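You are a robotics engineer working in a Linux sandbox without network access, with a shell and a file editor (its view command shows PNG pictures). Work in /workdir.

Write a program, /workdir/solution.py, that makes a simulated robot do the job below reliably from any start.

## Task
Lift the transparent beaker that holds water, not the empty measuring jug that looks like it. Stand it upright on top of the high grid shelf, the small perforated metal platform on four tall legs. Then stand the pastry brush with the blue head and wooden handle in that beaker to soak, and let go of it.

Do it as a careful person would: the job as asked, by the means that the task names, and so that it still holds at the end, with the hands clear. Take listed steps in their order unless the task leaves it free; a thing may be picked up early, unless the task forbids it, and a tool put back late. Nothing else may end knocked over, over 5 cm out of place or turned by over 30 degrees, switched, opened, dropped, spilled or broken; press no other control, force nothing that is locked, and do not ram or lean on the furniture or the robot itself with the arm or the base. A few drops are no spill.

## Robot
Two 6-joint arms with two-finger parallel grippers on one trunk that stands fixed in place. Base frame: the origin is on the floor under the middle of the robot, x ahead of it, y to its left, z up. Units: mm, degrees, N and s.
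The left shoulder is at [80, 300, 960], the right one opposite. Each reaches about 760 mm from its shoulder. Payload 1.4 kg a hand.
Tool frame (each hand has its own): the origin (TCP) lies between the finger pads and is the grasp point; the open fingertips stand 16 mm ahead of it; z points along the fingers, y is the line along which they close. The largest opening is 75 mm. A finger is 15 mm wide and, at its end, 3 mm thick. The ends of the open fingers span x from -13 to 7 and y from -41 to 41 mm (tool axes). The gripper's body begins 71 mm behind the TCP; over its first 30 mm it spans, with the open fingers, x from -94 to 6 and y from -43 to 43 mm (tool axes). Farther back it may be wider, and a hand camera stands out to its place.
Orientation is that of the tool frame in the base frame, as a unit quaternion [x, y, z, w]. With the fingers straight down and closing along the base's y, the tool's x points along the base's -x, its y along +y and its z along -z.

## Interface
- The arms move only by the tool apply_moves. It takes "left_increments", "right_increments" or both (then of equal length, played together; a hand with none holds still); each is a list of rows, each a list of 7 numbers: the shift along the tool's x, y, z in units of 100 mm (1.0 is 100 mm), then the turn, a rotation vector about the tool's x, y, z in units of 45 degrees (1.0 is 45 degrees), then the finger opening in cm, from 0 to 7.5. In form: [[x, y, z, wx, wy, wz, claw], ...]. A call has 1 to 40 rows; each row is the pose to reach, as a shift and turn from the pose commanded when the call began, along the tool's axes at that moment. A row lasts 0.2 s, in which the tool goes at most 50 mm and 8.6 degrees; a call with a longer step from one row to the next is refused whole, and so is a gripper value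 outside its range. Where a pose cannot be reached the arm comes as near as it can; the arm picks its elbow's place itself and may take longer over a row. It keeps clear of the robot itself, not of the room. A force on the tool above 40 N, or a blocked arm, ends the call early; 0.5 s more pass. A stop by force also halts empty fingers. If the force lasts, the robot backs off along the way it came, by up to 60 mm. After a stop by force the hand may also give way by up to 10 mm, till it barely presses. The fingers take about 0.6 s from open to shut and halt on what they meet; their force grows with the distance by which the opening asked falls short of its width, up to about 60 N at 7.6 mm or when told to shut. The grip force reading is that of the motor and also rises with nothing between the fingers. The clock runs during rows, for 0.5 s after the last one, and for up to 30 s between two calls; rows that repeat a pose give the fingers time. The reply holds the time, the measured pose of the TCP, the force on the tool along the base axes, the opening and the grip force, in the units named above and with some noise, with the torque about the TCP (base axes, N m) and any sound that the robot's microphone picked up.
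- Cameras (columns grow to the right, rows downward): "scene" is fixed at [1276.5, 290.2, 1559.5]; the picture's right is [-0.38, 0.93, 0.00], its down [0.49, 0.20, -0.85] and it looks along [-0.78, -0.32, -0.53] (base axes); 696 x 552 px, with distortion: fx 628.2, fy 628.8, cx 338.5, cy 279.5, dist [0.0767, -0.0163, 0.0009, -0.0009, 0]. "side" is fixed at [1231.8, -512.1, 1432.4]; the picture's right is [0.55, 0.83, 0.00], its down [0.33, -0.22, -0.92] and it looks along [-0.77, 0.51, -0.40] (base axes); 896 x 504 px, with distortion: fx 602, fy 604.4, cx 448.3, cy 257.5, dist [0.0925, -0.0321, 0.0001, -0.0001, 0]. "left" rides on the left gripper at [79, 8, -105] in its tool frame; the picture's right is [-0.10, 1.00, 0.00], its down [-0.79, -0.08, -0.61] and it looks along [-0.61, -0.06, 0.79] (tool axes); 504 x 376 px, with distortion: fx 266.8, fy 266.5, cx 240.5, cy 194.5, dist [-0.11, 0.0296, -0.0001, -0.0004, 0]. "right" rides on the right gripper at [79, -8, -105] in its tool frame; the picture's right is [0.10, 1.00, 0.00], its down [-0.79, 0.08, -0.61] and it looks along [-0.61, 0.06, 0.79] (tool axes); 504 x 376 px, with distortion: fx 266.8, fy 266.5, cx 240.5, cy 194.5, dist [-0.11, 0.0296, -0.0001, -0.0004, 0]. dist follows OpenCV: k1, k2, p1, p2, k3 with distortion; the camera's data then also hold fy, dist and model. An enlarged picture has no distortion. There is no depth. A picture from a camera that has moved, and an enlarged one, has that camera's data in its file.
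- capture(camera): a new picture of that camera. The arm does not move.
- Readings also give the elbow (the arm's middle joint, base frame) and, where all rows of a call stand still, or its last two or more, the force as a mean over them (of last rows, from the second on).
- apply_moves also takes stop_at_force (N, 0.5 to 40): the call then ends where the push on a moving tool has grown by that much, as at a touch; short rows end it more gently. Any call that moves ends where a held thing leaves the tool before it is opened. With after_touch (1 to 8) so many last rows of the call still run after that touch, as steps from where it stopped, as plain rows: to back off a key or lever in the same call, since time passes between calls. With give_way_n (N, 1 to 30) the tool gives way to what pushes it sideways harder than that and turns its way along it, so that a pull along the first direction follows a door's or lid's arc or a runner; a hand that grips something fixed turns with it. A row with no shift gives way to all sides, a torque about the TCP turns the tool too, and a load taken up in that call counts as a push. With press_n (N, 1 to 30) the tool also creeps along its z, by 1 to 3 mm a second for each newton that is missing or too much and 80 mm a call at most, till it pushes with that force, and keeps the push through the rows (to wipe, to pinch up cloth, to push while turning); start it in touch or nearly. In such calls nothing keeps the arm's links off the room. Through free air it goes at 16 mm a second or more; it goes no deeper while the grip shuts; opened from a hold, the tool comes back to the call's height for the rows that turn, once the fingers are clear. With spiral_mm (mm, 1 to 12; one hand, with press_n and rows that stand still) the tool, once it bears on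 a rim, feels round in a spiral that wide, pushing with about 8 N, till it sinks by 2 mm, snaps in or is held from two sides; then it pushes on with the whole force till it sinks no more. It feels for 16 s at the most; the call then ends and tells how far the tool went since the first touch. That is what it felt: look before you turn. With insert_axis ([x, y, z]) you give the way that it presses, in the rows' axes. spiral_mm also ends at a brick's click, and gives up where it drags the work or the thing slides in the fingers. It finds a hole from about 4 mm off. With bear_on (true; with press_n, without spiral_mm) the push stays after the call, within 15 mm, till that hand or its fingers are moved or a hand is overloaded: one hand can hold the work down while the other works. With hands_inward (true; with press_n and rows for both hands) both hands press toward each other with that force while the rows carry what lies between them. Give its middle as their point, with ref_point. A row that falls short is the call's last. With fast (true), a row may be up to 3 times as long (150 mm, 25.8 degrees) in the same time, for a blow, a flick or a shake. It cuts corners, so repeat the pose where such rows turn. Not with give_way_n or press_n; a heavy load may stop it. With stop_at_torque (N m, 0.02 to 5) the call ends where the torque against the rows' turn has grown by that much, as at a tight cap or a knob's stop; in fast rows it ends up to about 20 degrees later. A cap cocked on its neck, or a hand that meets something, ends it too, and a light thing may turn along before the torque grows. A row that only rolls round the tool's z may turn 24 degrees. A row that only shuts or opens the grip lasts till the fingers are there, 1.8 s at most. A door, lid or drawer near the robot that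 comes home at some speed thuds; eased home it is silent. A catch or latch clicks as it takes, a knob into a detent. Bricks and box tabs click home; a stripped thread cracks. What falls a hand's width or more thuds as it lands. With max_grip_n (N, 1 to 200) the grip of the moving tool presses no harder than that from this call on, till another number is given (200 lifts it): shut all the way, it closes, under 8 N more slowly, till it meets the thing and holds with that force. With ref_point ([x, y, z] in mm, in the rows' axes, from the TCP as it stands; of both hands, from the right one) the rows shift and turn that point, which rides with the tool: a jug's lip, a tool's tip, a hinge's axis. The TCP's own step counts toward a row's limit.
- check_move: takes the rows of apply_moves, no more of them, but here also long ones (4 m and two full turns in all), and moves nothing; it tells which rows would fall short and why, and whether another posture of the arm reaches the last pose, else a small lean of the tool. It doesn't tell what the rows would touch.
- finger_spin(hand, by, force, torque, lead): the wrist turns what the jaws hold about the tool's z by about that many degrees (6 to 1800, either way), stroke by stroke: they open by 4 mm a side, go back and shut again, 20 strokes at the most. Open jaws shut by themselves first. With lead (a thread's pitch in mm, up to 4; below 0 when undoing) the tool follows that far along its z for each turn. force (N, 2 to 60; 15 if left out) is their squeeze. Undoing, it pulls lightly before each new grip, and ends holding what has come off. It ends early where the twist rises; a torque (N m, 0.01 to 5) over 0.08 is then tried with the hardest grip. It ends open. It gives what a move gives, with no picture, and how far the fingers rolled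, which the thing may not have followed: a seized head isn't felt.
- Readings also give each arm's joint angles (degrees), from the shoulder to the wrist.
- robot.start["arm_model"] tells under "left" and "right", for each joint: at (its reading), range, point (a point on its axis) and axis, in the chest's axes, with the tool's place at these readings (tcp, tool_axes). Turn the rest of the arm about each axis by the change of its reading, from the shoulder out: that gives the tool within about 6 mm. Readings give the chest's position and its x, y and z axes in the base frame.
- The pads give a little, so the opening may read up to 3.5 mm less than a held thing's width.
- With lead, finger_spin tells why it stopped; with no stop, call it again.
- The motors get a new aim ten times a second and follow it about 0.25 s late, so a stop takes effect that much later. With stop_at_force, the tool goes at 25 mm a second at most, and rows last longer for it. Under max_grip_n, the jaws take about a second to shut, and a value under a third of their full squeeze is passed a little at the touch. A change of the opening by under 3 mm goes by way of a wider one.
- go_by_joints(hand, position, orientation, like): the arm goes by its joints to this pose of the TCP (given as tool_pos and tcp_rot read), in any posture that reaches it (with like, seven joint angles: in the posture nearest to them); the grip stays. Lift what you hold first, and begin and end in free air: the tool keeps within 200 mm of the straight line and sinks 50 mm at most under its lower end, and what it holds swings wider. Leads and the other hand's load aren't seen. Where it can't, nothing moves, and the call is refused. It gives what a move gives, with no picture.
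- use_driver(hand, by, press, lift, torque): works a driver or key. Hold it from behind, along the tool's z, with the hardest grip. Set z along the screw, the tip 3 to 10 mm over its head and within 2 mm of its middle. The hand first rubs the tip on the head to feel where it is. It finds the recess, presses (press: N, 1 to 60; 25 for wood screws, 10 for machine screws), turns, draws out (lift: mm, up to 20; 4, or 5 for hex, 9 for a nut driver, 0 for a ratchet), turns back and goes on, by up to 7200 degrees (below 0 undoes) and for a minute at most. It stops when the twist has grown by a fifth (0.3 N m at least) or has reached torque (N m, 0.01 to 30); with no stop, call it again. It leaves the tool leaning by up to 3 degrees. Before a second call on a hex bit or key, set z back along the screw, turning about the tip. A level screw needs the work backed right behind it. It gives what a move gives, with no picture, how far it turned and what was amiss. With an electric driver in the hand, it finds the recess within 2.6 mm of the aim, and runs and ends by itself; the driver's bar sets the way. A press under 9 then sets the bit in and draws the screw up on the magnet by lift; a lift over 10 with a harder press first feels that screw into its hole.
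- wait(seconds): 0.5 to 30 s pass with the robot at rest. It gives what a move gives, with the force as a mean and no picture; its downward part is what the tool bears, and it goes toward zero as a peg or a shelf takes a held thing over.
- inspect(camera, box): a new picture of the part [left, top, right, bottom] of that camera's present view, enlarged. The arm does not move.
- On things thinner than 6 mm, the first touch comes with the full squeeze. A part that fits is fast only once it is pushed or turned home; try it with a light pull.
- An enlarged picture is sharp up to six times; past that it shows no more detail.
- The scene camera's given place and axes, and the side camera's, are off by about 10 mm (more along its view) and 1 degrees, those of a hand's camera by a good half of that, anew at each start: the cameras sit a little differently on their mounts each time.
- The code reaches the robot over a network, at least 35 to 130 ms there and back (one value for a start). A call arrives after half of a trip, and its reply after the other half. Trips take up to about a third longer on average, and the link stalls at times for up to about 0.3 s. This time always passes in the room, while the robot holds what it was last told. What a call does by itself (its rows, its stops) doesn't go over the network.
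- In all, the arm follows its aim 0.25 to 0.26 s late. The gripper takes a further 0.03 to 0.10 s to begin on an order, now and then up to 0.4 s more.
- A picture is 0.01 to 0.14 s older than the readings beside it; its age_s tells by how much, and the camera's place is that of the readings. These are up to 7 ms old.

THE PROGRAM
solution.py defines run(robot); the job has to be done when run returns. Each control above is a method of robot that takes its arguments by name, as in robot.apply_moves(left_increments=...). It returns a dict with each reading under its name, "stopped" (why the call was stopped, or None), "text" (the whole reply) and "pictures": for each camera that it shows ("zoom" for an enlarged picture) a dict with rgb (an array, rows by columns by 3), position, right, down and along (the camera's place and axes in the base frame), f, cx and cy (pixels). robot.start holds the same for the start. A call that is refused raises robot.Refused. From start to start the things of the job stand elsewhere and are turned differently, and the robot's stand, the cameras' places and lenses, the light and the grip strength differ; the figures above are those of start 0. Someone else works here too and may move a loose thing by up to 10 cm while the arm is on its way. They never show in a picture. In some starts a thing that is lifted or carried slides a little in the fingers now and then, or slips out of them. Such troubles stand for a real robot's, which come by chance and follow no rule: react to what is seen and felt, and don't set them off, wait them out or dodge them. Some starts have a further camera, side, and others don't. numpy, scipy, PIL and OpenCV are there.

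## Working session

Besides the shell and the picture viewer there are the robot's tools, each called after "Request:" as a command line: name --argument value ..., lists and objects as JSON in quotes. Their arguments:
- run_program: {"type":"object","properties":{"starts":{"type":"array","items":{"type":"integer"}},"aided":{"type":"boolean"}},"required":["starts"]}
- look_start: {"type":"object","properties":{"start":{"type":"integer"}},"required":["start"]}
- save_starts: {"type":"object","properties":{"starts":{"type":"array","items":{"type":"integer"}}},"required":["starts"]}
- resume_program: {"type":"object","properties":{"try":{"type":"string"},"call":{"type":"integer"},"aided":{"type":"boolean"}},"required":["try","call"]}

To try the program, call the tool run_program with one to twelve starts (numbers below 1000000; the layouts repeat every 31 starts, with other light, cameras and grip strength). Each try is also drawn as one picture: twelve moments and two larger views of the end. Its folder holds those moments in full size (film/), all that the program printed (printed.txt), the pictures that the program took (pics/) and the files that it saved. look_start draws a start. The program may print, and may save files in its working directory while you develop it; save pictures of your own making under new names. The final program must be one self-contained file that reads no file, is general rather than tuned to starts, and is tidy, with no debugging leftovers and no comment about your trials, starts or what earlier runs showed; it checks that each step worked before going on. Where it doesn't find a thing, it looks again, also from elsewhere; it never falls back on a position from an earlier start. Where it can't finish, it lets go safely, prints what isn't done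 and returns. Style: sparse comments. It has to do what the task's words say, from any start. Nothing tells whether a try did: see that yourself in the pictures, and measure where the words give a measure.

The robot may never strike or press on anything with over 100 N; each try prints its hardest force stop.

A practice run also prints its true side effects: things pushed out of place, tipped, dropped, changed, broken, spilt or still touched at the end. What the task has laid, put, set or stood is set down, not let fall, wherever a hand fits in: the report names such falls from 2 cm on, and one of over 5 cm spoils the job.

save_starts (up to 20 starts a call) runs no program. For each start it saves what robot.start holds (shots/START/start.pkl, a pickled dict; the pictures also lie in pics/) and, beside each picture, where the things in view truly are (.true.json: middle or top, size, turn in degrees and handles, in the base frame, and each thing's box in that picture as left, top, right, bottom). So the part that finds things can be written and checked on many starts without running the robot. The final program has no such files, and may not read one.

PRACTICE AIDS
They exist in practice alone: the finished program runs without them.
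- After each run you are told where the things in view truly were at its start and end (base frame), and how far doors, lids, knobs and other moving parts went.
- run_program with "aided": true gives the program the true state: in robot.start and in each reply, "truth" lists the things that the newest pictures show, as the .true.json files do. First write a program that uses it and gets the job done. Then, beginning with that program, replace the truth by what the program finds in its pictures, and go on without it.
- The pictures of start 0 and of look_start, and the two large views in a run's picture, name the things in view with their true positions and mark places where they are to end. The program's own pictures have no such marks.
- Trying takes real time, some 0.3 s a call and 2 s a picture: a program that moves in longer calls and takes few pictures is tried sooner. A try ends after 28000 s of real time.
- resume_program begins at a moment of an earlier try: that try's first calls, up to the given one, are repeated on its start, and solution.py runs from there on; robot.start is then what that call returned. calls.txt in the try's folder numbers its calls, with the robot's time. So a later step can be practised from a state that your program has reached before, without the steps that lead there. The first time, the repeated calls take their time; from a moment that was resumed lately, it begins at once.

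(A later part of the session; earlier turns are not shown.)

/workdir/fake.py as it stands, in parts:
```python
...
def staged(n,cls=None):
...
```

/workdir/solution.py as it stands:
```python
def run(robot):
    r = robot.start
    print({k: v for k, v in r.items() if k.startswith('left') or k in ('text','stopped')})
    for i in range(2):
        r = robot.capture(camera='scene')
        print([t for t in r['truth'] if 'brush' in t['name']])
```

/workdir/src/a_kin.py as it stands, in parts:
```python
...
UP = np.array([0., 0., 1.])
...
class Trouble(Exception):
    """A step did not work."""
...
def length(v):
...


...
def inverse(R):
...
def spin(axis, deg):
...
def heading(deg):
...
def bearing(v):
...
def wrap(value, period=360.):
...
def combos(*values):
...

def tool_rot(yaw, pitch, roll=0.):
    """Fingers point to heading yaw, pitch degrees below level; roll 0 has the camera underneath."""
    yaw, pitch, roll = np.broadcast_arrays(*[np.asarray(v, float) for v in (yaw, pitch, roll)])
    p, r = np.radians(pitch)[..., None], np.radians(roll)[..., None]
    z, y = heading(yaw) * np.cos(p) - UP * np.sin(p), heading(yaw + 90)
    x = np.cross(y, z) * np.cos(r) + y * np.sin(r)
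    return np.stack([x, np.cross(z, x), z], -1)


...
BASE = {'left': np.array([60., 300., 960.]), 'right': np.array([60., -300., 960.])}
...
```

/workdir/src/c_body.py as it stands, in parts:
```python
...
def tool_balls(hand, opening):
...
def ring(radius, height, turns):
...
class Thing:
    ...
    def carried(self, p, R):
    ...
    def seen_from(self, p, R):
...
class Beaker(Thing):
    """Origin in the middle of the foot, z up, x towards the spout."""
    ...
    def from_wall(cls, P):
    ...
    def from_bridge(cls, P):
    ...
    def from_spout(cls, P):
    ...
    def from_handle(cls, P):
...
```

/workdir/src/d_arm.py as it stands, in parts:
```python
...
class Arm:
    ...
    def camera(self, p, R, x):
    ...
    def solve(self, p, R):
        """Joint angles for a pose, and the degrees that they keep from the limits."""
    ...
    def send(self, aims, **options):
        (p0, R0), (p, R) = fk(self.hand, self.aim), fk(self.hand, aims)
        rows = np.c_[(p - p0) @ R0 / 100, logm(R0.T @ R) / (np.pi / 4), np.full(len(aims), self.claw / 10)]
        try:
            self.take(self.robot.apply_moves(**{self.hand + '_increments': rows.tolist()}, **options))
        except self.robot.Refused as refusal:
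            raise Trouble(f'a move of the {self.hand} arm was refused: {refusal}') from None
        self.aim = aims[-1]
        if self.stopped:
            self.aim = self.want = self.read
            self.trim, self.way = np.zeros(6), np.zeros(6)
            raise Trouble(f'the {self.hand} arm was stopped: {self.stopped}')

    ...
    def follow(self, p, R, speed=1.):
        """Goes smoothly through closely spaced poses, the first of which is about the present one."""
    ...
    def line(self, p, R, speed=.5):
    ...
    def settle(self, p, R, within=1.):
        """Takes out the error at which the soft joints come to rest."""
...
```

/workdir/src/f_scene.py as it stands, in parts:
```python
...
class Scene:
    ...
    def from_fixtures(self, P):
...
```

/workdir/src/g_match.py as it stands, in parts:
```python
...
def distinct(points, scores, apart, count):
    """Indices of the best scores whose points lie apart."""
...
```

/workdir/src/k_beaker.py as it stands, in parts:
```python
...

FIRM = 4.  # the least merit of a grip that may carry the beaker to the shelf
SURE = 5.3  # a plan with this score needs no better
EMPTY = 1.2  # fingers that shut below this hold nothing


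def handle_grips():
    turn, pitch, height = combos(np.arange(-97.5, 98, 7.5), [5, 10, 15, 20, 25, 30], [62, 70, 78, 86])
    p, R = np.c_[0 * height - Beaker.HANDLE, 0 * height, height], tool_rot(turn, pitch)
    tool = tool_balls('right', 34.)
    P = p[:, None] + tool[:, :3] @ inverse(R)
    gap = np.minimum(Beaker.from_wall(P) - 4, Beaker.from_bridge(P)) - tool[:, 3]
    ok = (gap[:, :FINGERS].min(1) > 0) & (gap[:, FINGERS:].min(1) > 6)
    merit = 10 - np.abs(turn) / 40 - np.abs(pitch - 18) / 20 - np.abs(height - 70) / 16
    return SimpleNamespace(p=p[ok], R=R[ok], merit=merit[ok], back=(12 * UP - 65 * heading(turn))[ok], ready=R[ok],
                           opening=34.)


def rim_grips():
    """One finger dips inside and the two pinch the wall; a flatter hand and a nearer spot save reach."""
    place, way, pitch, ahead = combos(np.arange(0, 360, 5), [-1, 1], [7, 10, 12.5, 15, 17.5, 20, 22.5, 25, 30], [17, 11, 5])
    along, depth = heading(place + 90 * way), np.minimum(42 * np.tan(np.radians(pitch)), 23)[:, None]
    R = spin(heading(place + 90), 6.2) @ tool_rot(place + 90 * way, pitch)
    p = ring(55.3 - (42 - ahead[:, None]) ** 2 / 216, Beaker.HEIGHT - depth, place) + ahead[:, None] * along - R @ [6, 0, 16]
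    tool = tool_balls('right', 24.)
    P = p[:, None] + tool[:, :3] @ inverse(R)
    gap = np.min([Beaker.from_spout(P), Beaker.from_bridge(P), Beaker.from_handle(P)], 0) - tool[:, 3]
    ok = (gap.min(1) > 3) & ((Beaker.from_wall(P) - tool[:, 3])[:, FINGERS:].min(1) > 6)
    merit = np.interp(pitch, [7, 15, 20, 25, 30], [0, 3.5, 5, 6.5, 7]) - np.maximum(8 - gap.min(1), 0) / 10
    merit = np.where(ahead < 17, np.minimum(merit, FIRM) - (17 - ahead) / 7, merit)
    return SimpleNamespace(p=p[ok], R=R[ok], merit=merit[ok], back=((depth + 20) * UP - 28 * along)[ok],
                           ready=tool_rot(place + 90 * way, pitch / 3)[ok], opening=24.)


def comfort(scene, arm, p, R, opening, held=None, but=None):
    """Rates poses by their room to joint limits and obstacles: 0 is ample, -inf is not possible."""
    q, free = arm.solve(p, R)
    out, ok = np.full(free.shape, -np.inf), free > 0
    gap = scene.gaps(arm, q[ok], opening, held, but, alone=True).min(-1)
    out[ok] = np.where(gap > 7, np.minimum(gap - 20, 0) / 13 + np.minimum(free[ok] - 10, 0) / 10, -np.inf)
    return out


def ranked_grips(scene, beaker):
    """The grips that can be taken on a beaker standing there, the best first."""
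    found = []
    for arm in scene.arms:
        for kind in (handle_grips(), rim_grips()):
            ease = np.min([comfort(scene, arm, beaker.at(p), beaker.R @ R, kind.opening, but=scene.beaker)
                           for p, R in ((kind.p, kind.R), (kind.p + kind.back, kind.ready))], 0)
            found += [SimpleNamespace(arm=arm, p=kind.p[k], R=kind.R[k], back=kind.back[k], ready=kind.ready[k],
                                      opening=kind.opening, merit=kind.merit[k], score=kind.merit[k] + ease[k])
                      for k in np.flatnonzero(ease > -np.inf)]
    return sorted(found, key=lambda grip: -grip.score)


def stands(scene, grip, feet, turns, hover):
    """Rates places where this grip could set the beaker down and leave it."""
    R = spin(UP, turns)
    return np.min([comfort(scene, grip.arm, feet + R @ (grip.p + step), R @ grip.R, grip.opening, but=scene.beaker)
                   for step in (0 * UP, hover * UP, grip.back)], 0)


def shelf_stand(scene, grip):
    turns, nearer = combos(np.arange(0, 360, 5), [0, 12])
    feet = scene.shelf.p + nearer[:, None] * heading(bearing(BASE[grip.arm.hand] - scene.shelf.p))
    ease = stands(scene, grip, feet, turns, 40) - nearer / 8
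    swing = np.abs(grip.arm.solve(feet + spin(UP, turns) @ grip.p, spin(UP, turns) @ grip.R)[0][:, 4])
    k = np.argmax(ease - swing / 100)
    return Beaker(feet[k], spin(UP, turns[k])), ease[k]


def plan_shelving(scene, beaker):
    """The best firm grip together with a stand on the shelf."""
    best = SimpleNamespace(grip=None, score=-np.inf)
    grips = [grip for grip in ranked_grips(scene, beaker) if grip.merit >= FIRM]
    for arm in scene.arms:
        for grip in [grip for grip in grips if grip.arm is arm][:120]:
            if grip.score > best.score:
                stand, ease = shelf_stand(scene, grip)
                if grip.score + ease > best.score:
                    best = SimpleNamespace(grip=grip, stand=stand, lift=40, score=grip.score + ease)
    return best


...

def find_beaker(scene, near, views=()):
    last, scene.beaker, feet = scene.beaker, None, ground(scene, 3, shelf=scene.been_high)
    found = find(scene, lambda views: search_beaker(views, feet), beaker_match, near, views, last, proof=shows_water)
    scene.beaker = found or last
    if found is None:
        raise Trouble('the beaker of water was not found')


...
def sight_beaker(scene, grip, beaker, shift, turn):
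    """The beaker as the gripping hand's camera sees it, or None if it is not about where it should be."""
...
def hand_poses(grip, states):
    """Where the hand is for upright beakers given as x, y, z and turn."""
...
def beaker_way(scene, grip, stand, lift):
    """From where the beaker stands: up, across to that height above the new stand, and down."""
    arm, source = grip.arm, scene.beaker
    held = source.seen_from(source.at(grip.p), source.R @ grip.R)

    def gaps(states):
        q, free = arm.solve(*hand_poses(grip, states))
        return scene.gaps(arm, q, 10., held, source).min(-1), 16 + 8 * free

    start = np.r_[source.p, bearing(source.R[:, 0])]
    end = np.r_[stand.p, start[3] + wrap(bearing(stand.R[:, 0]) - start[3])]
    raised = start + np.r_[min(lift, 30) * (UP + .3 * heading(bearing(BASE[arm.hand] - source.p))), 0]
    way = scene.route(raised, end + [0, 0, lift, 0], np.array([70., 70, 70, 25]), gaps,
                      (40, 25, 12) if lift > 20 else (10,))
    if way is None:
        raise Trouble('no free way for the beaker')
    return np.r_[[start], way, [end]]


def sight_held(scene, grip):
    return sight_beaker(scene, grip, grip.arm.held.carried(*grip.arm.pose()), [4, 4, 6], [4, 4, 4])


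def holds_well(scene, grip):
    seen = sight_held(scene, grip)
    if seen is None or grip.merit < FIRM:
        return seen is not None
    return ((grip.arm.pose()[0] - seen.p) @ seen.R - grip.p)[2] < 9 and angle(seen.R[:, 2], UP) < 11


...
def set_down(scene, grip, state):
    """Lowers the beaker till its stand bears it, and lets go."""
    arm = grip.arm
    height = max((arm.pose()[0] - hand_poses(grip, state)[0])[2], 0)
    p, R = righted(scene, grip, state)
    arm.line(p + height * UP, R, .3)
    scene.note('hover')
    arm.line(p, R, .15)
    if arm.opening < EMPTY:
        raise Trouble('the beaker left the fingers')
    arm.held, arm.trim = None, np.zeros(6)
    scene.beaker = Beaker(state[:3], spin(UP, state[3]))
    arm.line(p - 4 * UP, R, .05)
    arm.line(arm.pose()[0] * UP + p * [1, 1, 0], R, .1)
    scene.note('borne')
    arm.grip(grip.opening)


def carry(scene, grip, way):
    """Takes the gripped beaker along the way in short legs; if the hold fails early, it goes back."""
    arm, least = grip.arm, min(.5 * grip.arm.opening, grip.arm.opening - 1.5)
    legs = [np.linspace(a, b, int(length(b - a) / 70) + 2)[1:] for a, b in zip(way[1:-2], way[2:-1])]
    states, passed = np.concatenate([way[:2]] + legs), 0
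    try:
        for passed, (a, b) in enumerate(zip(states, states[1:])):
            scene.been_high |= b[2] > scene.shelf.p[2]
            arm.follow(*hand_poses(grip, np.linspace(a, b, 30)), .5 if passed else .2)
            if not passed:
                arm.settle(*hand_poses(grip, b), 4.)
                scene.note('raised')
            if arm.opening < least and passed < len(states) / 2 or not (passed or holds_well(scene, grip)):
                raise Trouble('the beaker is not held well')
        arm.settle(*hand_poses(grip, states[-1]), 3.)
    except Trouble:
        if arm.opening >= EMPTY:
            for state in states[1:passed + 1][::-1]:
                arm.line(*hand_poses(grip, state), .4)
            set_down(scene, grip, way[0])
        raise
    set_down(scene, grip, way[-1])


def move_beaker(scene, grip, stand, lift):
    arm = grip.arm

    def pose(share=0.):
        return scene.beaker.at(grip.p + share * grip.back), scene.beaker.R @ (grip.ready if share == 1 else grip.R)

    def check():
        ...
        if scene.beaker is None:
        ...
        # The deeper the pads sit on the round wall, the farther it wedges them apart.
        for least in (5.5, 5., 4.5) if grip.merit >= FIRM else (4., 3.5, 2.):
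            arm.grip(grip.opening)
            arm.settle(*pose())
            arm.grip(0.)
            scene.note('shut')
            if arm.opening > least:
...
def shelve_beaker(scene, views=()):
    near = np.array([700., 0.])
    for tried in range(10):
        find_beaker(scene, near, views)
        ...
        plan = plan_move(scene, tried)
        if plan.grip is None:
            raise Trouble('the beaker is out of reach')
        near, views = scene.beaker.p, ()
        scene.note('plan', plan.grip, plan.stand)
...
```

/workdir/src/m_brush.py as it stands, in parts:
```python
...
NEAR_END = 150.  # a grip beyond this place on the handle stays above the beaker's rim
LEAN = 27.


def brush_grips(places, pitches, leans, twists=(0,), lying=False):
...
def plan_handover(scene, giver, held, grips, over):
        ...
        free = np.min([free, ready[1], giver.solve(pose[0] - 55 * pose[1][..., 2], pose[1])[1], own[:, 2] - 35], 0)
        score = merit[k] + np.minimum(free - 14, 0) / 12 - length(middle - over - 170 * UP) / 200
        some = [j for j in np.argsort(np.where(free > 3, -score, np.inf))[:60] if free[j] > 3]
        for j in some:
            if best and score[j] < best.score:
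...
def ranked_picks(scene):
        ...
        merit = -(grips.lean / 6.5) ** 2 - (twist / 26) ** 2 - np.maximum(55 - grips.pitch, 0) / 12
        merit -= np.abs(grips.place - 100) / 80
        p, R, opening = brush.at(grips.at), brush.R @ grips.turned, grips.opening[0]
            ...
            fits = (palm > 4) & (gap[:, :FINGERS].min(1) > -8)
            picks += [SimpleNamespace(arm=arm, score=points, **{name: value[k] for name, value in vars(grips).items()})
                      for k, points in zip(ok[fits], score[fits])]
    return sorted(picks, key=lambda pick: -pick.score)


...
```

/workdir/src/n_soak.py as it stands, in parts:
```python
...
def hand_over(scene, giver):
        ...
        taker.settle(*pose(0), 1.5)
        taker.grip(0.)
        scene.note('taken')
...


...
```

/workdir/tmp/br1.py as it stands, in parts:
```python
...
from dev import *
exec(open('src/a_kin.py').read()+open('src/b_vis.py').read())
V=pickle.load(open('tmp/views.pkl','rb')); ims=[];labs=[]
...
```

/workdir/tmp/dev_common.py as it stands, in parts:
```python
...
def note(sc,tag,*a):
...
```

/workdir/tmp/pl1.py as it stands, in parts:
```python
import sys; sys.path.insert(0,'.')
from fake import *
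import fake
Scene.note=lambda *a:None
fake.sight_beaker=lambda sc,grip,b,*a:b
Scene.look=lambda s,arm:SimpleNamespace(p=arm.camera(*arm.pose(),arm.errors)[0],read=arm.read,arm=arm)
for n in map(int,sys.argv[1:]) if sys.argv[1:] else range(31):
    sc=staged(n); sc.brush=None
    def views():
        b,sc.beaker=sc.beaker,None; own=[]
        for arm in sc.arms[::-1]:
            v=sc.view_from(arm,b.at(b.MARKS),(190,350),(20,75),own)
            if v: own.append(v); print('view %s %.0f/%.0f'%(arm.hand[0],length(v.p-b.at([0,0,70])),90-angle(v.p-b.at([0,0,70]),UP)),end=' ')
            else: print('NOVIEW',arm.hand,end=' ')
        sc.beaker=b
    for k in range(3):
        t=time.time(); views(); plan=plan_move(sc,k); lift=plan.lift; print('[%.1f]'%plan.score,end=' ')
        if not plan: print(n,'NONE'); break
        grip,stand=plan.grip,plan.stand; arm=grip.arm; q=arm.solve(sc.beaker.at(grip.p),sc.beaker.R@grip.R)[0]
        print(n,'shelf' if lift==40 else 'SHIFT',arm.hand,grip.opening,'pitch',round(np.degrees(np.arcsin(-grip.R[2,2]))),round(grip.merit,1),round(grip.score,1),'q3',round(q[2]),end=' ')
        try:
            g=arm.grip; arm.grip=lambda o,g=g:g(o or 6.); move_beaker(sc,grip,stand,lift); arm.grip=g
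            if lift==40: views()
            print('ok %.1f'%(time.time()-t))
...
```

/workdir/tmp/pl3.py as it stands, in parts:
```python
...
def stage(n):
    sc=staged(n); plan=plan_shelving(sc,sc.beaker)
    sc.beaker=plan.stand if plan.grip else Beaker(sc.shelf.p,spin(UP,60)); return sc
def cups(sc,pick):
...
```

```bash
cd /workdir && python - <<'E'
def sub(f,a,b):
    s=open(f).read(); assert s.count(a)==1,(f,a,s.count(a)); open(f,'w').write(s.replace(a,b))
sub('src/a_kin.py','''def tool_rot(''','''def rows(table, indices, **more):
    """Picks single entries out of a table of equally long columns."""
    return [SimpleNamespace(**{name: column[k] for name, column in vars(table).items()}, **more) for k in indices]


def tool_rot(''')
sub('src/d_arm.py',"        rows = np.c_[(p - p0)","        steps = np.c_[(p - p0)")
sub('src/d_arm.py',"rows.tolist()","steps.tolist()")
f='src/k_beaker.py'
s=open(f).read()
i=s.index('FIRM = 4.'); j=s.index('def comfort')
s=s[:i]+'''FIRM = 4.  # the least merit of a grip that may carry the beaker to the shelf
SURE = 6.5  # a grip on the handle with this score needs no better
EMPTY = 1.2  # fingers that shut below this hold nothing
HIGH, LOW = 40., 9.  # how far the beaker hovers over the shelf, and over the ground while it is shifted


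def handle_grips(turns=np.arange(-97.5, 98, 7.5), pitches=(5, 10, 15, 20, 25, 30), heights=(62, 70, 78, 86)):
    turn, pitch, height = combos(turns, pitches, heights)
    p, R = np.c_[0 * height - Beaker.HANDLE, 0 * height, height], tool_rot(turn, pitch)
    tool = tool_balls('right', 34.)
    P = p[:, None] + tool[:, :3] @ inverse(R)
    gap = np.minimum(Beaker.from_wall(P) - 4, Beaker.from_bridge(P)) - tool[:, 3]
    ok = (gap[:, :FINGERS].min(1) > 0) & (gap[:, FINGERS:].min(1) > 6)
    merit = 10 - np.abs(turn) / 40 - np.abs(pitch - 18) / 20 - np.abs(height - 70) / 16
    return SimpleNamespace(p=p[ok], R=R[ok], merit=merit[ok], back=(12 * UP - 65 * heading(turn))[ok], ready=R[ok],
                           opening=np.full(ok.sum(), 34.))


def rim_grips():
    """One finger dips inside and the two pinch the wall; a flatter hand and a nearer spot save reach."""
    place, way, pitch, ahead = combos(np.arange(0, 360, 5), [-1, 1], np.r_[7, 10:26:2.5, 30], [17, 11, 5])
    along, depth = heading(place + 90 * way), np.minimum(42 * np.tan(np.radians(pitch)), 23)[:, None]
    R = spin(heading(place + 90), 6.2) @ tool_rot(place + 90 * way, pitch)
    p = ring(55.3 - (42 - ahead[:, None]) ** 2 / 216, Beaker.HEIGHT - depth, place)
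    p += ahead[:, None] * along - R @ [6, 0, 16]
    tool = tool_balls('right', 24.)
    P = p[:, None] + tool[:, :3] @ inverse(R)
    gap = np.min([Beaker.from_spout(P), Beaker.from_bridge(P), Beaker.from_handle(P)], 0) - tool[:, 3]
    ok = (gap.min(1) > 3) & ((Beaker.from_wall(P) - tool[:, 3])[:, FINGERS:].min(1) > 6)
    merit = np.interp(pitch, [7, 15, 20, 25, 30], [0, 3.5, 5, 6, 6.3]) - np.maximum(8 - gap.min(1), 0) / 10
    merit = np.where(ahead < 17, np.minimum(merit, FIRM) - (17 - ahead) / 7, merit)
    return SimpleNamespace(p=p[ok], R=R[ok], merit=merit[ok], back=((depth + 20) * UP - 28 * along)[ok],
                           ready=tool_rot(place + 90 * way, pitch / 3)[ok], opening=np.full(ok.sum(), 24.))


'''+s[j:]
i=s.index('def ranked_grips'); j=s.index('def stands(')
s=s[:i]+'''def ranked_grips(scene):
    """The grips that can be taken on the beaker, the best first."""
    beaker, found = scene.beaker, []
    for arm in scene.arms:
        for kind in (handle_grips(), rim_grips()):
            ease = [comfort(scene, arm, beaker.at(p), beaker.R @ R, kind.opening[0], but=beaker)
                    for p, R in ((kind.p, kind.R), (kind.p + kind.back, kind.ready))]
            kind.score = kind.merit + np.min(ease, 0)
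            found += rows(kind, np.flatnonzero(kind.score > -np.inf), arm=arm)
    return sorted(found, key=lambda grip: -grip.score)


'''+s[j:]
i=s.index('def plan_shelving'); j=s.index('def find_beaker')
s=s[:i]+'''def plan_shelving(scene, grips):
    """The best firm grip together with a stand on the shelf."""
    best = SimpleNamespace(score=-np.inf)
    for arm in scene.arms:
        for grip in [grip for grip in grips if grip.arm is arm and grip.merit >= FIRM][:120]:
            if grip.score > best.score:
                stand, ease = shelf_stand(scene, grip)
                if grip.score + ease > best.score:
                    best = SimpleNamespace(grip=grip, stand=stand, lift=HIGH, score=grip.score + ease)
    return best


def prospects(scene, feet, turns):
    """Rates stands by the best grip on the handle from there to the shelf, or by how far they are from one."""
    kind, best = handle_grips(np.arange(-75, 76, 15), [20], [70]), np.full(len(feet), -np.inf)
    for arm in scene.arms:
        for grip in rows(kind, range(len(kind.p)), arm=arm):
            worth = grip.merit + shelf_stand(scene, grip)[1]
            if worth > SURE:
                best = np.maximum(best, worth + stands(scene, grip, feet, turns, 30))
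    good = best > SURE + .5
    to_turn = np.abs(wrap(turns[:, None] - turns[good])).min(1, initial=180)
    far = length(feet - min(BASE.values(), key=lambda base: length(base - scene.shelf.p)))
    return np.where(good, np.minimum(best, 9), SURE - 1 - to_turn / 30 - np.maximum(far - 670, 0) / 25)


def plan_shift(scene, grips):
    """A grip, and a stand nearby that brings the handle into reach, or nearer to it."""
    beaker, best = scene.beaker, SimpleNamespace(score=-np.inf)
    x, y, turn = combos(np.arange(-96, 25, 12), np.arange(-60, 61, 15), np.arange(-165, 166, 15))
    shift, now = np.c_[x, y, 0 * x], bearing(beaker.R[:, 0])
    ok = scene.from_fixtures(beaker.p + shift[:, None] + ring(38, -2, np.arange(0, 360, 45))).max(1) < 0
    for share in (.33, .67, 1):
        P = Beaker.BALLS[:, :3] @ inverse(spin(UP, now + share * turn)) + (beaker.p + share * shift + 30 * UP)[:, None]
        ok &= (scene.from_fixtures(P) - Beaker.BALLS[:, 3]).min(1) > 22 * share
    shift, turn = shift[ok], turn[ok]
    worth = prospects(scene, beaker.p + np.r_[shift, [0 * UP]], now + np.r_[turn, 0])
    gain = worth[:-1] - min(worth[-1], SURE) - length(shift) / 200 - np.abs(turn) / 300
    shift, turn, gain = shift[gain > .2], turn[gain > .2], gain[gain > .2]
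    kinds = np.array([np.r_[grip.R[:, 2], grip.p / 100, grip.arm is scene.arms[0]] for grip in grips]).reshape(-1, 7)
    for k in distinct(kinds, np.array([grip.score for grip in grips]), .16, 40) if len(gain) else ():
        grip = grips[k]
        score = gain + min(grip.score - FIRM, 0) / 2.5
        score += np.min([stands(scene, grip, beaker.p + share * shift, now + share * turn, 15) for share in (.5, 1)], 0)
        j = score.argmax()
        if score[j] > best.score:
            stand = Beaker(beaker.p + shift[j], spin(UP, now + turn[j]))
            best = SimpleNamespace(grip=grip, stand=stand, lift=LOW, score=score[j])
    return best


def plan_move(scene, tried):
    """The beaker goes up by its handle; till that is in reach, it is shifted and turned by its rim."""
    grips = ranked_grips(scene)
    carry = plan_shelving(scene, grips)
    if carry.score < SURE and (tried < 6 or carry.score == -np.inf):
        shift = plan_shift(scene, grips)
        if shift.score > -np.inf:
            return shift
    if carry.score == -np.inf:
        raise Trouble('the beaker is out of reach')
    return carry


'''+s[j:]
open(f,'w').write(s)
sub(f,'''        if plan.grip is None:
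            raise Trouble('the beaker is out of reach')
''','')
sub(f,'for tried in range(10)','for tried in range(12)')
sub(f,'''np.array([70., 70, 70, 25]), gaps,
                      (40, 25, 12) if lift > 20 else (10,))''','''np.array([70., 70, 70 if lift == HIGH else 2, 25]), gaps,
                      (40, 25, 12) if lift == HIGH else (8,))''')
sub(f,'''    return sight_beaker(scene, grip, grip.arm.held.carried(*grip.arm.pose()), [4, 4, 6], [4, 4, 4])
''','''    arm = grip.arm
    seen = sight_beaker(scene, grip, arm.held.carried(*arm.pose()), [4, 4, 6], [4, 4, 5])
    arm.held = seen.seen_from(*arm.pose()) if seen else arm.held
    return seen
''')
sub(f,'''    if seen is None or grip.merit < FIRM:
        return seen is not None
    return ((grip''','''    return seen and ((grip''')
s=open(f).read()
i=s.index('def carry('); j=s.index('def move_beaker')
s=s[:i]+'''def carry(scene, grip, way, high):
    """Takes the gripped beaker along the way in short legs; if the hold fails early on the way up, it goes back."""
    arm, least = grip.arm, min(.6 * grip.arm.opening, grip.arm.opening - 1.5)
    legs = [np.linspace(a, b, int(length(b - a) / 70) + 2)[1:] for a, b in zip(way[1:-2], way[2:-1])]
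    states, passed = np.concatenate([way[:2]] + legs), 0
    try:
        for passed, (a, b) in enumerate(zip(states, states[1:])):
            scene.been_high |= b[2] > scene.shelf.p[2]
            arm.follow(*hand_poses(grip, np.linspace(a, b, 30)), .5 if passed else .2)
            if not passed:
                arm.settle(*hand_poses(grip, b), 4.)
                scene.note('raised')
            if high and passed < len(states) / 2 and (arm.opening < least or not (passed or holds_well(scene, grip))):
                raise Trouble('the beaker is not held well')
        arm.settle(*hand_poses(grip, states[-1]), 3.)
    except Trouble:
        if arm.opening >= EMPTY:
            for state in states[1:passed + 1][::-1]:
                arm.line(*hand_poses(grip, state), .4)
            set_down(scene, grip, way[0])
        raise
    set_down(scene, grip, way[-1])


'''+s[j:]
s=s.replace("carry(scene, grip, way)\n    finally","carry(scene, grip, way, lift == HIGH)\n    finally")
s=s.replace("(5.5, 5., 4.5) if grip.merit >= FIRM else (4., 3.5, 2.)","(5.5, 5., 4.5) if lift == HIGH else (4.5, 3.5, 2.)")
s=s.replace("""    carry = plan_shelving(scene, grips)
    if carry.score < SURE and (tried < 6 or carry.score == -np.inf):""","""    direct = plan_shelving(scene, grips)
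    if direct.score < SURE and (tried < 7 or direct.score == -np.inf):""").replace("    if carry.score == -np.inf:\n        raise Trouble('the beaker is out of reach')\n    return carry","    if direct.score == -np.inf:\n        raise Trouble('the beaker is out of reach')\n    return direct")
s=s.replace("ease = stands(scene, grip, feet, turns, 40)","ease = stands(scene, grip, feet, turns, HIGH)")
open(f,'w').write(s)

f='src/m_brush.py'
sub(f,'''            picks += [SimpleNamespace(arm=arm, score=points, **{name: value[k] for name, value in vars(grips).items()})
                      for k, points in zip(ok[fits], score[fits])]
''','''            grips.score = np.zeros(len(p))
            grips.score[ok] = score
            picks += rows(grips, ok[fits], arm=arm)
''')
sub(f,"merit -= np.abs(grips.place - 100) / 80","merit -= np.abs(grips.place - 105) / 80 + np.maximum(100 - grips.place, 0) / 25")
sub(f,"- length(middle - over - 170 * UP) / 200\n","- length(middle - over - 170 * UP) / 200\n        score -= np.maximum(scene.shelf.p[0] - 30 - middle[:, 0], 0) / 80  # stay well over the table\n")
f='src/n_soak.py'
sub(f,'''        arm.grip(0.)
        scene.note('shut')''','''        arm.grip(0., GENTLE if pick.place < NEAR_END else SNUG)
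        scene.note('shut')''')
sub(f,"taker.grip(0.)","taker.grip(0., SNUG)")
sub('src/m_brush.py',"LEAN = 27.\n","LEAN = 27.\nGENTLE, SNUG = 14., 25.  # grip forces for the brush's middle and its end; a harder pinch can shoot it out\n")
open('tmp/pl1.py','w').write('''import sys; sys.path.insert(0,'.')
from fake import *
import fake
Scene.note=lambda *a:None
fake.sight_beaker=lambda sc,grip,b,*a:b
Scene.look=lambda s,arm:SimpleNamespace(p=arm.camera(*arm.pose(),arm.errors)[0],read=arm.read,arm=arm)
def go(sc,n):
    print(n,sc.beaker.p[:2],round(bearing(sc.beaker.R[:,0])))
    for k in range(6):
        t=time.time()
        try: plan=plan_move(sc,k)
        except Trouble as e: print('   !!',e); break
        grip,stand,lift=plan.grip,plan.stand,plan.lift; arm=grip.arm; q=arm.solve(sc.beaker.at(grip.p),sc.beaker.R@grip.R)[0]
        print('    %.1f'%plan.score,'shelf' if lift==40 else 'SHIFT',arm.hand,grip.opening,'pitch',round(np.degrees(np.arcsin(-grip.R[2,2]))),round(grip.merit,1),round(grip.score,1),'q3',round(q[2]),'to',stand.p[:2],round(bearing(stand.R[:,0])),end=' ')
        g=arm.grip; arm.grip=lambda o,g=g:g(o or 6.)
        try: move_beaker(sc,grip,stand,lift); print('ok %.1f'%(time.time()-t),flush=True)
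        except Trouble as e: print('!!',e); continue
        finally: arm.grip=g
        if lift==40: break
if __name__=='__main__':
  for n in map(int,sys.argv[1:]) if sys.argv[1:] else range(31):
    sc=staged(n); sc.brush=None; go(sc,n)
''')
sub('tmp/pl3.py',"plan=plan_shelving(sc,sc.beaker)\n    sc.beaker=plan.stand if plan.grip else","plan=plan_shelving(sc,ranked_grips(sc))\n    sc.beaker=plan.stand if plan.score>6.5 else")
E
(timeout 550 python tmp/pl1.py 1 2 8 9 16 18 20 > tmp/o1.txt 2>&1 &); timeout 550 python tmp/pl1.py 21 23 25 26 29 30 3 5; sleep 5; cat tmp/o1.txt
```

```text
21 [ 668.9 -102. ] -86
    3.7 SHIFT left 34.0 pitch 25 8.9 8.9 q3 42 to [668.9 -87. ] -26 ok 0.9
    9.7 shelf right 34.0 pitch 25 9.6 9.6 q3 64 to [ 581. -252.] 5 ok 1.4
23 [751.9 -93.6] -104
    3.7 SHIFT right 24.0 pitch 12 0.5 0.1 q3 33 to [715.9 -33.6] -59 ok 0.7
    7.5 shelf right 34.0 pitch 20 8.4 7.5 q3 39 to [ 631. -252.] -50 ok 0.9
25 [687.  -14.2] -179
    2.5 SHIFT left 24.0 pitch 17 4.2 3.5 q3 29 to [663.  -29.2] -119 ok 1.5
    3.9 SHIFT left 24.0 pitch 17 4.2 4.2 q3 41 to [663.    0.8] -44 ok 1.1
    8.7 shelf right 34.0 pitch 25 8.7 8.7 q3 47 to [ 581. -202.] -20 ok 1.1
26 [713.1 -34.1] -147
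    4.1 SHIFT left 24.0 pitch 15 2.6 2.4 q3 34 to [665.1  -4.1] -87 ok 1.1
    7.9 shelf left 34.0 pitch 15 8.5 7.9 q3 49 to [ 581. -202.] -55 ok 0.8
29 [679.9 -27.3] 159
    1.8 SHIFT left 24.0 pitch 22 5.5 5.2 q3 33 to [667.9 -42.3] 114 ok 1.3
    2.9 SHIFT left 24.0 pitch 12 2.4 1.7 q3 58 to [667.9  17.7] 54 ok 1.1
    8.3 shelf right 34.0 pitch 25 8.3 8.3 q3 83 to [ 581. -202.] 55 ok 1.3
30 [707.   10.7] 177
    3.7 SHIFT left 24.0 pitch 17 4.2 3.5 q3 29 to [659.   -4.3] 102 ok 1.8
    3.7 SHIFT left 24.0 pitch 15 3.5 3.5 q3 67 to [659.   40.7] 42 ok 1.2
    9.1 shelf right 34.0 pitch 25 9.1 9.1 q3 90 to [ 581. -202.] 30 ok 0.9
3 [672.7  10.2] -100
    8.2 shelf left 34.0 pitch 20 8.5 8.2 q3 41 to [ 581. -152.] -75 ok 0.7
5 [704.9 -70.5] 47
    7.4 shelf right 34.0 pitch 20 8.4 7.4 q3 86 to [ 581. -252.] 55 ok 0.9
1 [681.1 -84.4] 173
    1.5 SHIFT right 24.0 pitch 20 5.0 4.5 q3 32 to [657.1 -24.4] -127 ok 1.3
    4.1 SHIFT left 24.0 pitch 17 4.2 4.2 q3 39 to [657.1 -24.4] -52 ok 1.0
    8.7 shelf right 34.0 pitch 25 8.7 8.7 q3 38 to [ 581. -252.] -25 ok 1.2
2 [774.8 -58. ] 91
    4.5 SHIFT right 24.0 pitch 15 1.8 1.1 q3 31 to [714.8 -43. ] 61 ok 0.7
    7.5 shelf right 34.0 pitch 20 8.4 7.5 q3 81 to [ 631. -252.] 55 ok 0.7
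8 [720.1 -23.4] 173
    1.1 SHIFT left 24.0 pitch 15 3.5 3.5 q3 37 to [708.1 -23.4] 143 ok 0.9
    0.9 SHIFT left 24.0 pitch 17 4.1 4.1 q3 35 to [708.1 -23.4] 113 ok 0.9
    4.5 SHIFT left 24.0 pitch 15 3.5 3.5 q3 38 to [708.1  36.6] 68 ok 0.8
    7.5 shelf right 34.0 pitch 20 8.4 7.5 q3 70 to [ 631. -202.] 60 ok 0.9
9 [733.6  12.2] -143
    6.8 SHIFT left 24.0 pitch 17 4.2 3.8 q3 32 to [661.6  27.2] -98 ok 1.0
    8.4 shelf left 34.0 pitch 20 8.6 8.4 q3 39 to [ 581. -152.] -65 ok 0.9
16 [706.7 -92. ] -87
    4.1 SHIFT left 34.0 pitch 25 8.3 8.0 q3 32 to [658.7 -47. ] -27 ok 0.9
    9.7 shelf right 34.0 pitch 25 9.6 9.6 q3 48 to [ 581. -252.] 5 ok 1.3
18 [764.4 -14.5] 106
    4.7 SHIFT left 24.0 pitch 7 -1.7 -2.3 q3 31 to [716.4  45.5] 61 ok 0.6
    8.3 shelf right 34.0 pitch 25 8.3 8.3 q3 60 to [ 631. -202.] 55 ok 0.9
20 [688.2 -64.5] -169
    1.4 SHIFT left 24.0 pitch 15 3.5 3.5 q3 36 to [664.2 -19.5] -109 ok 1.3
    4.5 SHIFT left 34.0 pitch 25 8.3 8.0 q3 33 to [664.2 -79.5] -34 ok 1.1
    9.5 shelf right 34.0 pitch 25 9.5 9.5 q3 56 to [ 581. -252.] 0 ok 1.4
```

```bash
cd /workdir && ls && cat build.sh && wc -l src/*.py && ls tmp | head -100
```

```text
__pycache__
build.sh
dev.py
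fake.py
mont.py
pics
runs
shots
solution.py
src
src_bak_0340
start0
summ.py
tmp
#!/bin/bash
# usage: build.sh extra.py ...   (modules + extras -> solution.py)
cd /workdir; cat src/[a-x]_*.py "$@" > solution.py; python3 -m py_compile solution.py
  160 src/a_kin.py
  190 src/b_vis.py
  128 src/c_body.py
  132 src/d_arm.py
  209 src/f_scene.py
  199 src/g_match.py
   76 src/h_survey.py
  315 src/k_beaker.py
   53 src/kin.py
  168 src/m_brush.py
   29 src/mv0.py
  228 src/n_soak.py
  135 src/vis0.py
   31 src/x_run.py
 2053 total
X.npy
a.png
b.png
b1.py
b2.py
b3.py
b4.py
b5.py
b6.py
b7.py
br1.py
cal1.py
cal10.py
cal11.py
cal12.pkl
cal12.py
cal13.py
cal14.py
cal17.pkl
cal2.pkl
cal2.py
cal3.py
cal4.py
cal5.pkl
cal5.py
cal6.py
cal7.py
cal8.py
cal9.py
cv1.py
data.py
dev_common.py
fing.py
fing2.py
fing3.py
fing4.py
fing5.py
fingers.npz
fr1.py
fr2.py
g1.py
g2.py
gr1.py
h1.py
keep.py
lat.py
log_moves.py
m.png
m_brush_v1.py
m_check.png
m_find.png
m_raised.png
marks.pkl
marks2.pkl
mkviews.py
mounts.npy
o0.txt
o1.txt
pl1.py
pl2.py
pl3.py
pl3.txt
pl4.py
pl5.py
pl6.py
pt1.py
q1.py
q2.py
q3.py
t1.py
t2.py
test_all.py
test_cup.py
test_fr.py
test_rim.py
test_slip.py
v1.py
v2.py
v3.py
v4.py
v5.py
v6.py
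v7.py
v8.py
views.pkl
vp1.py
vp2.py
xval.py
```

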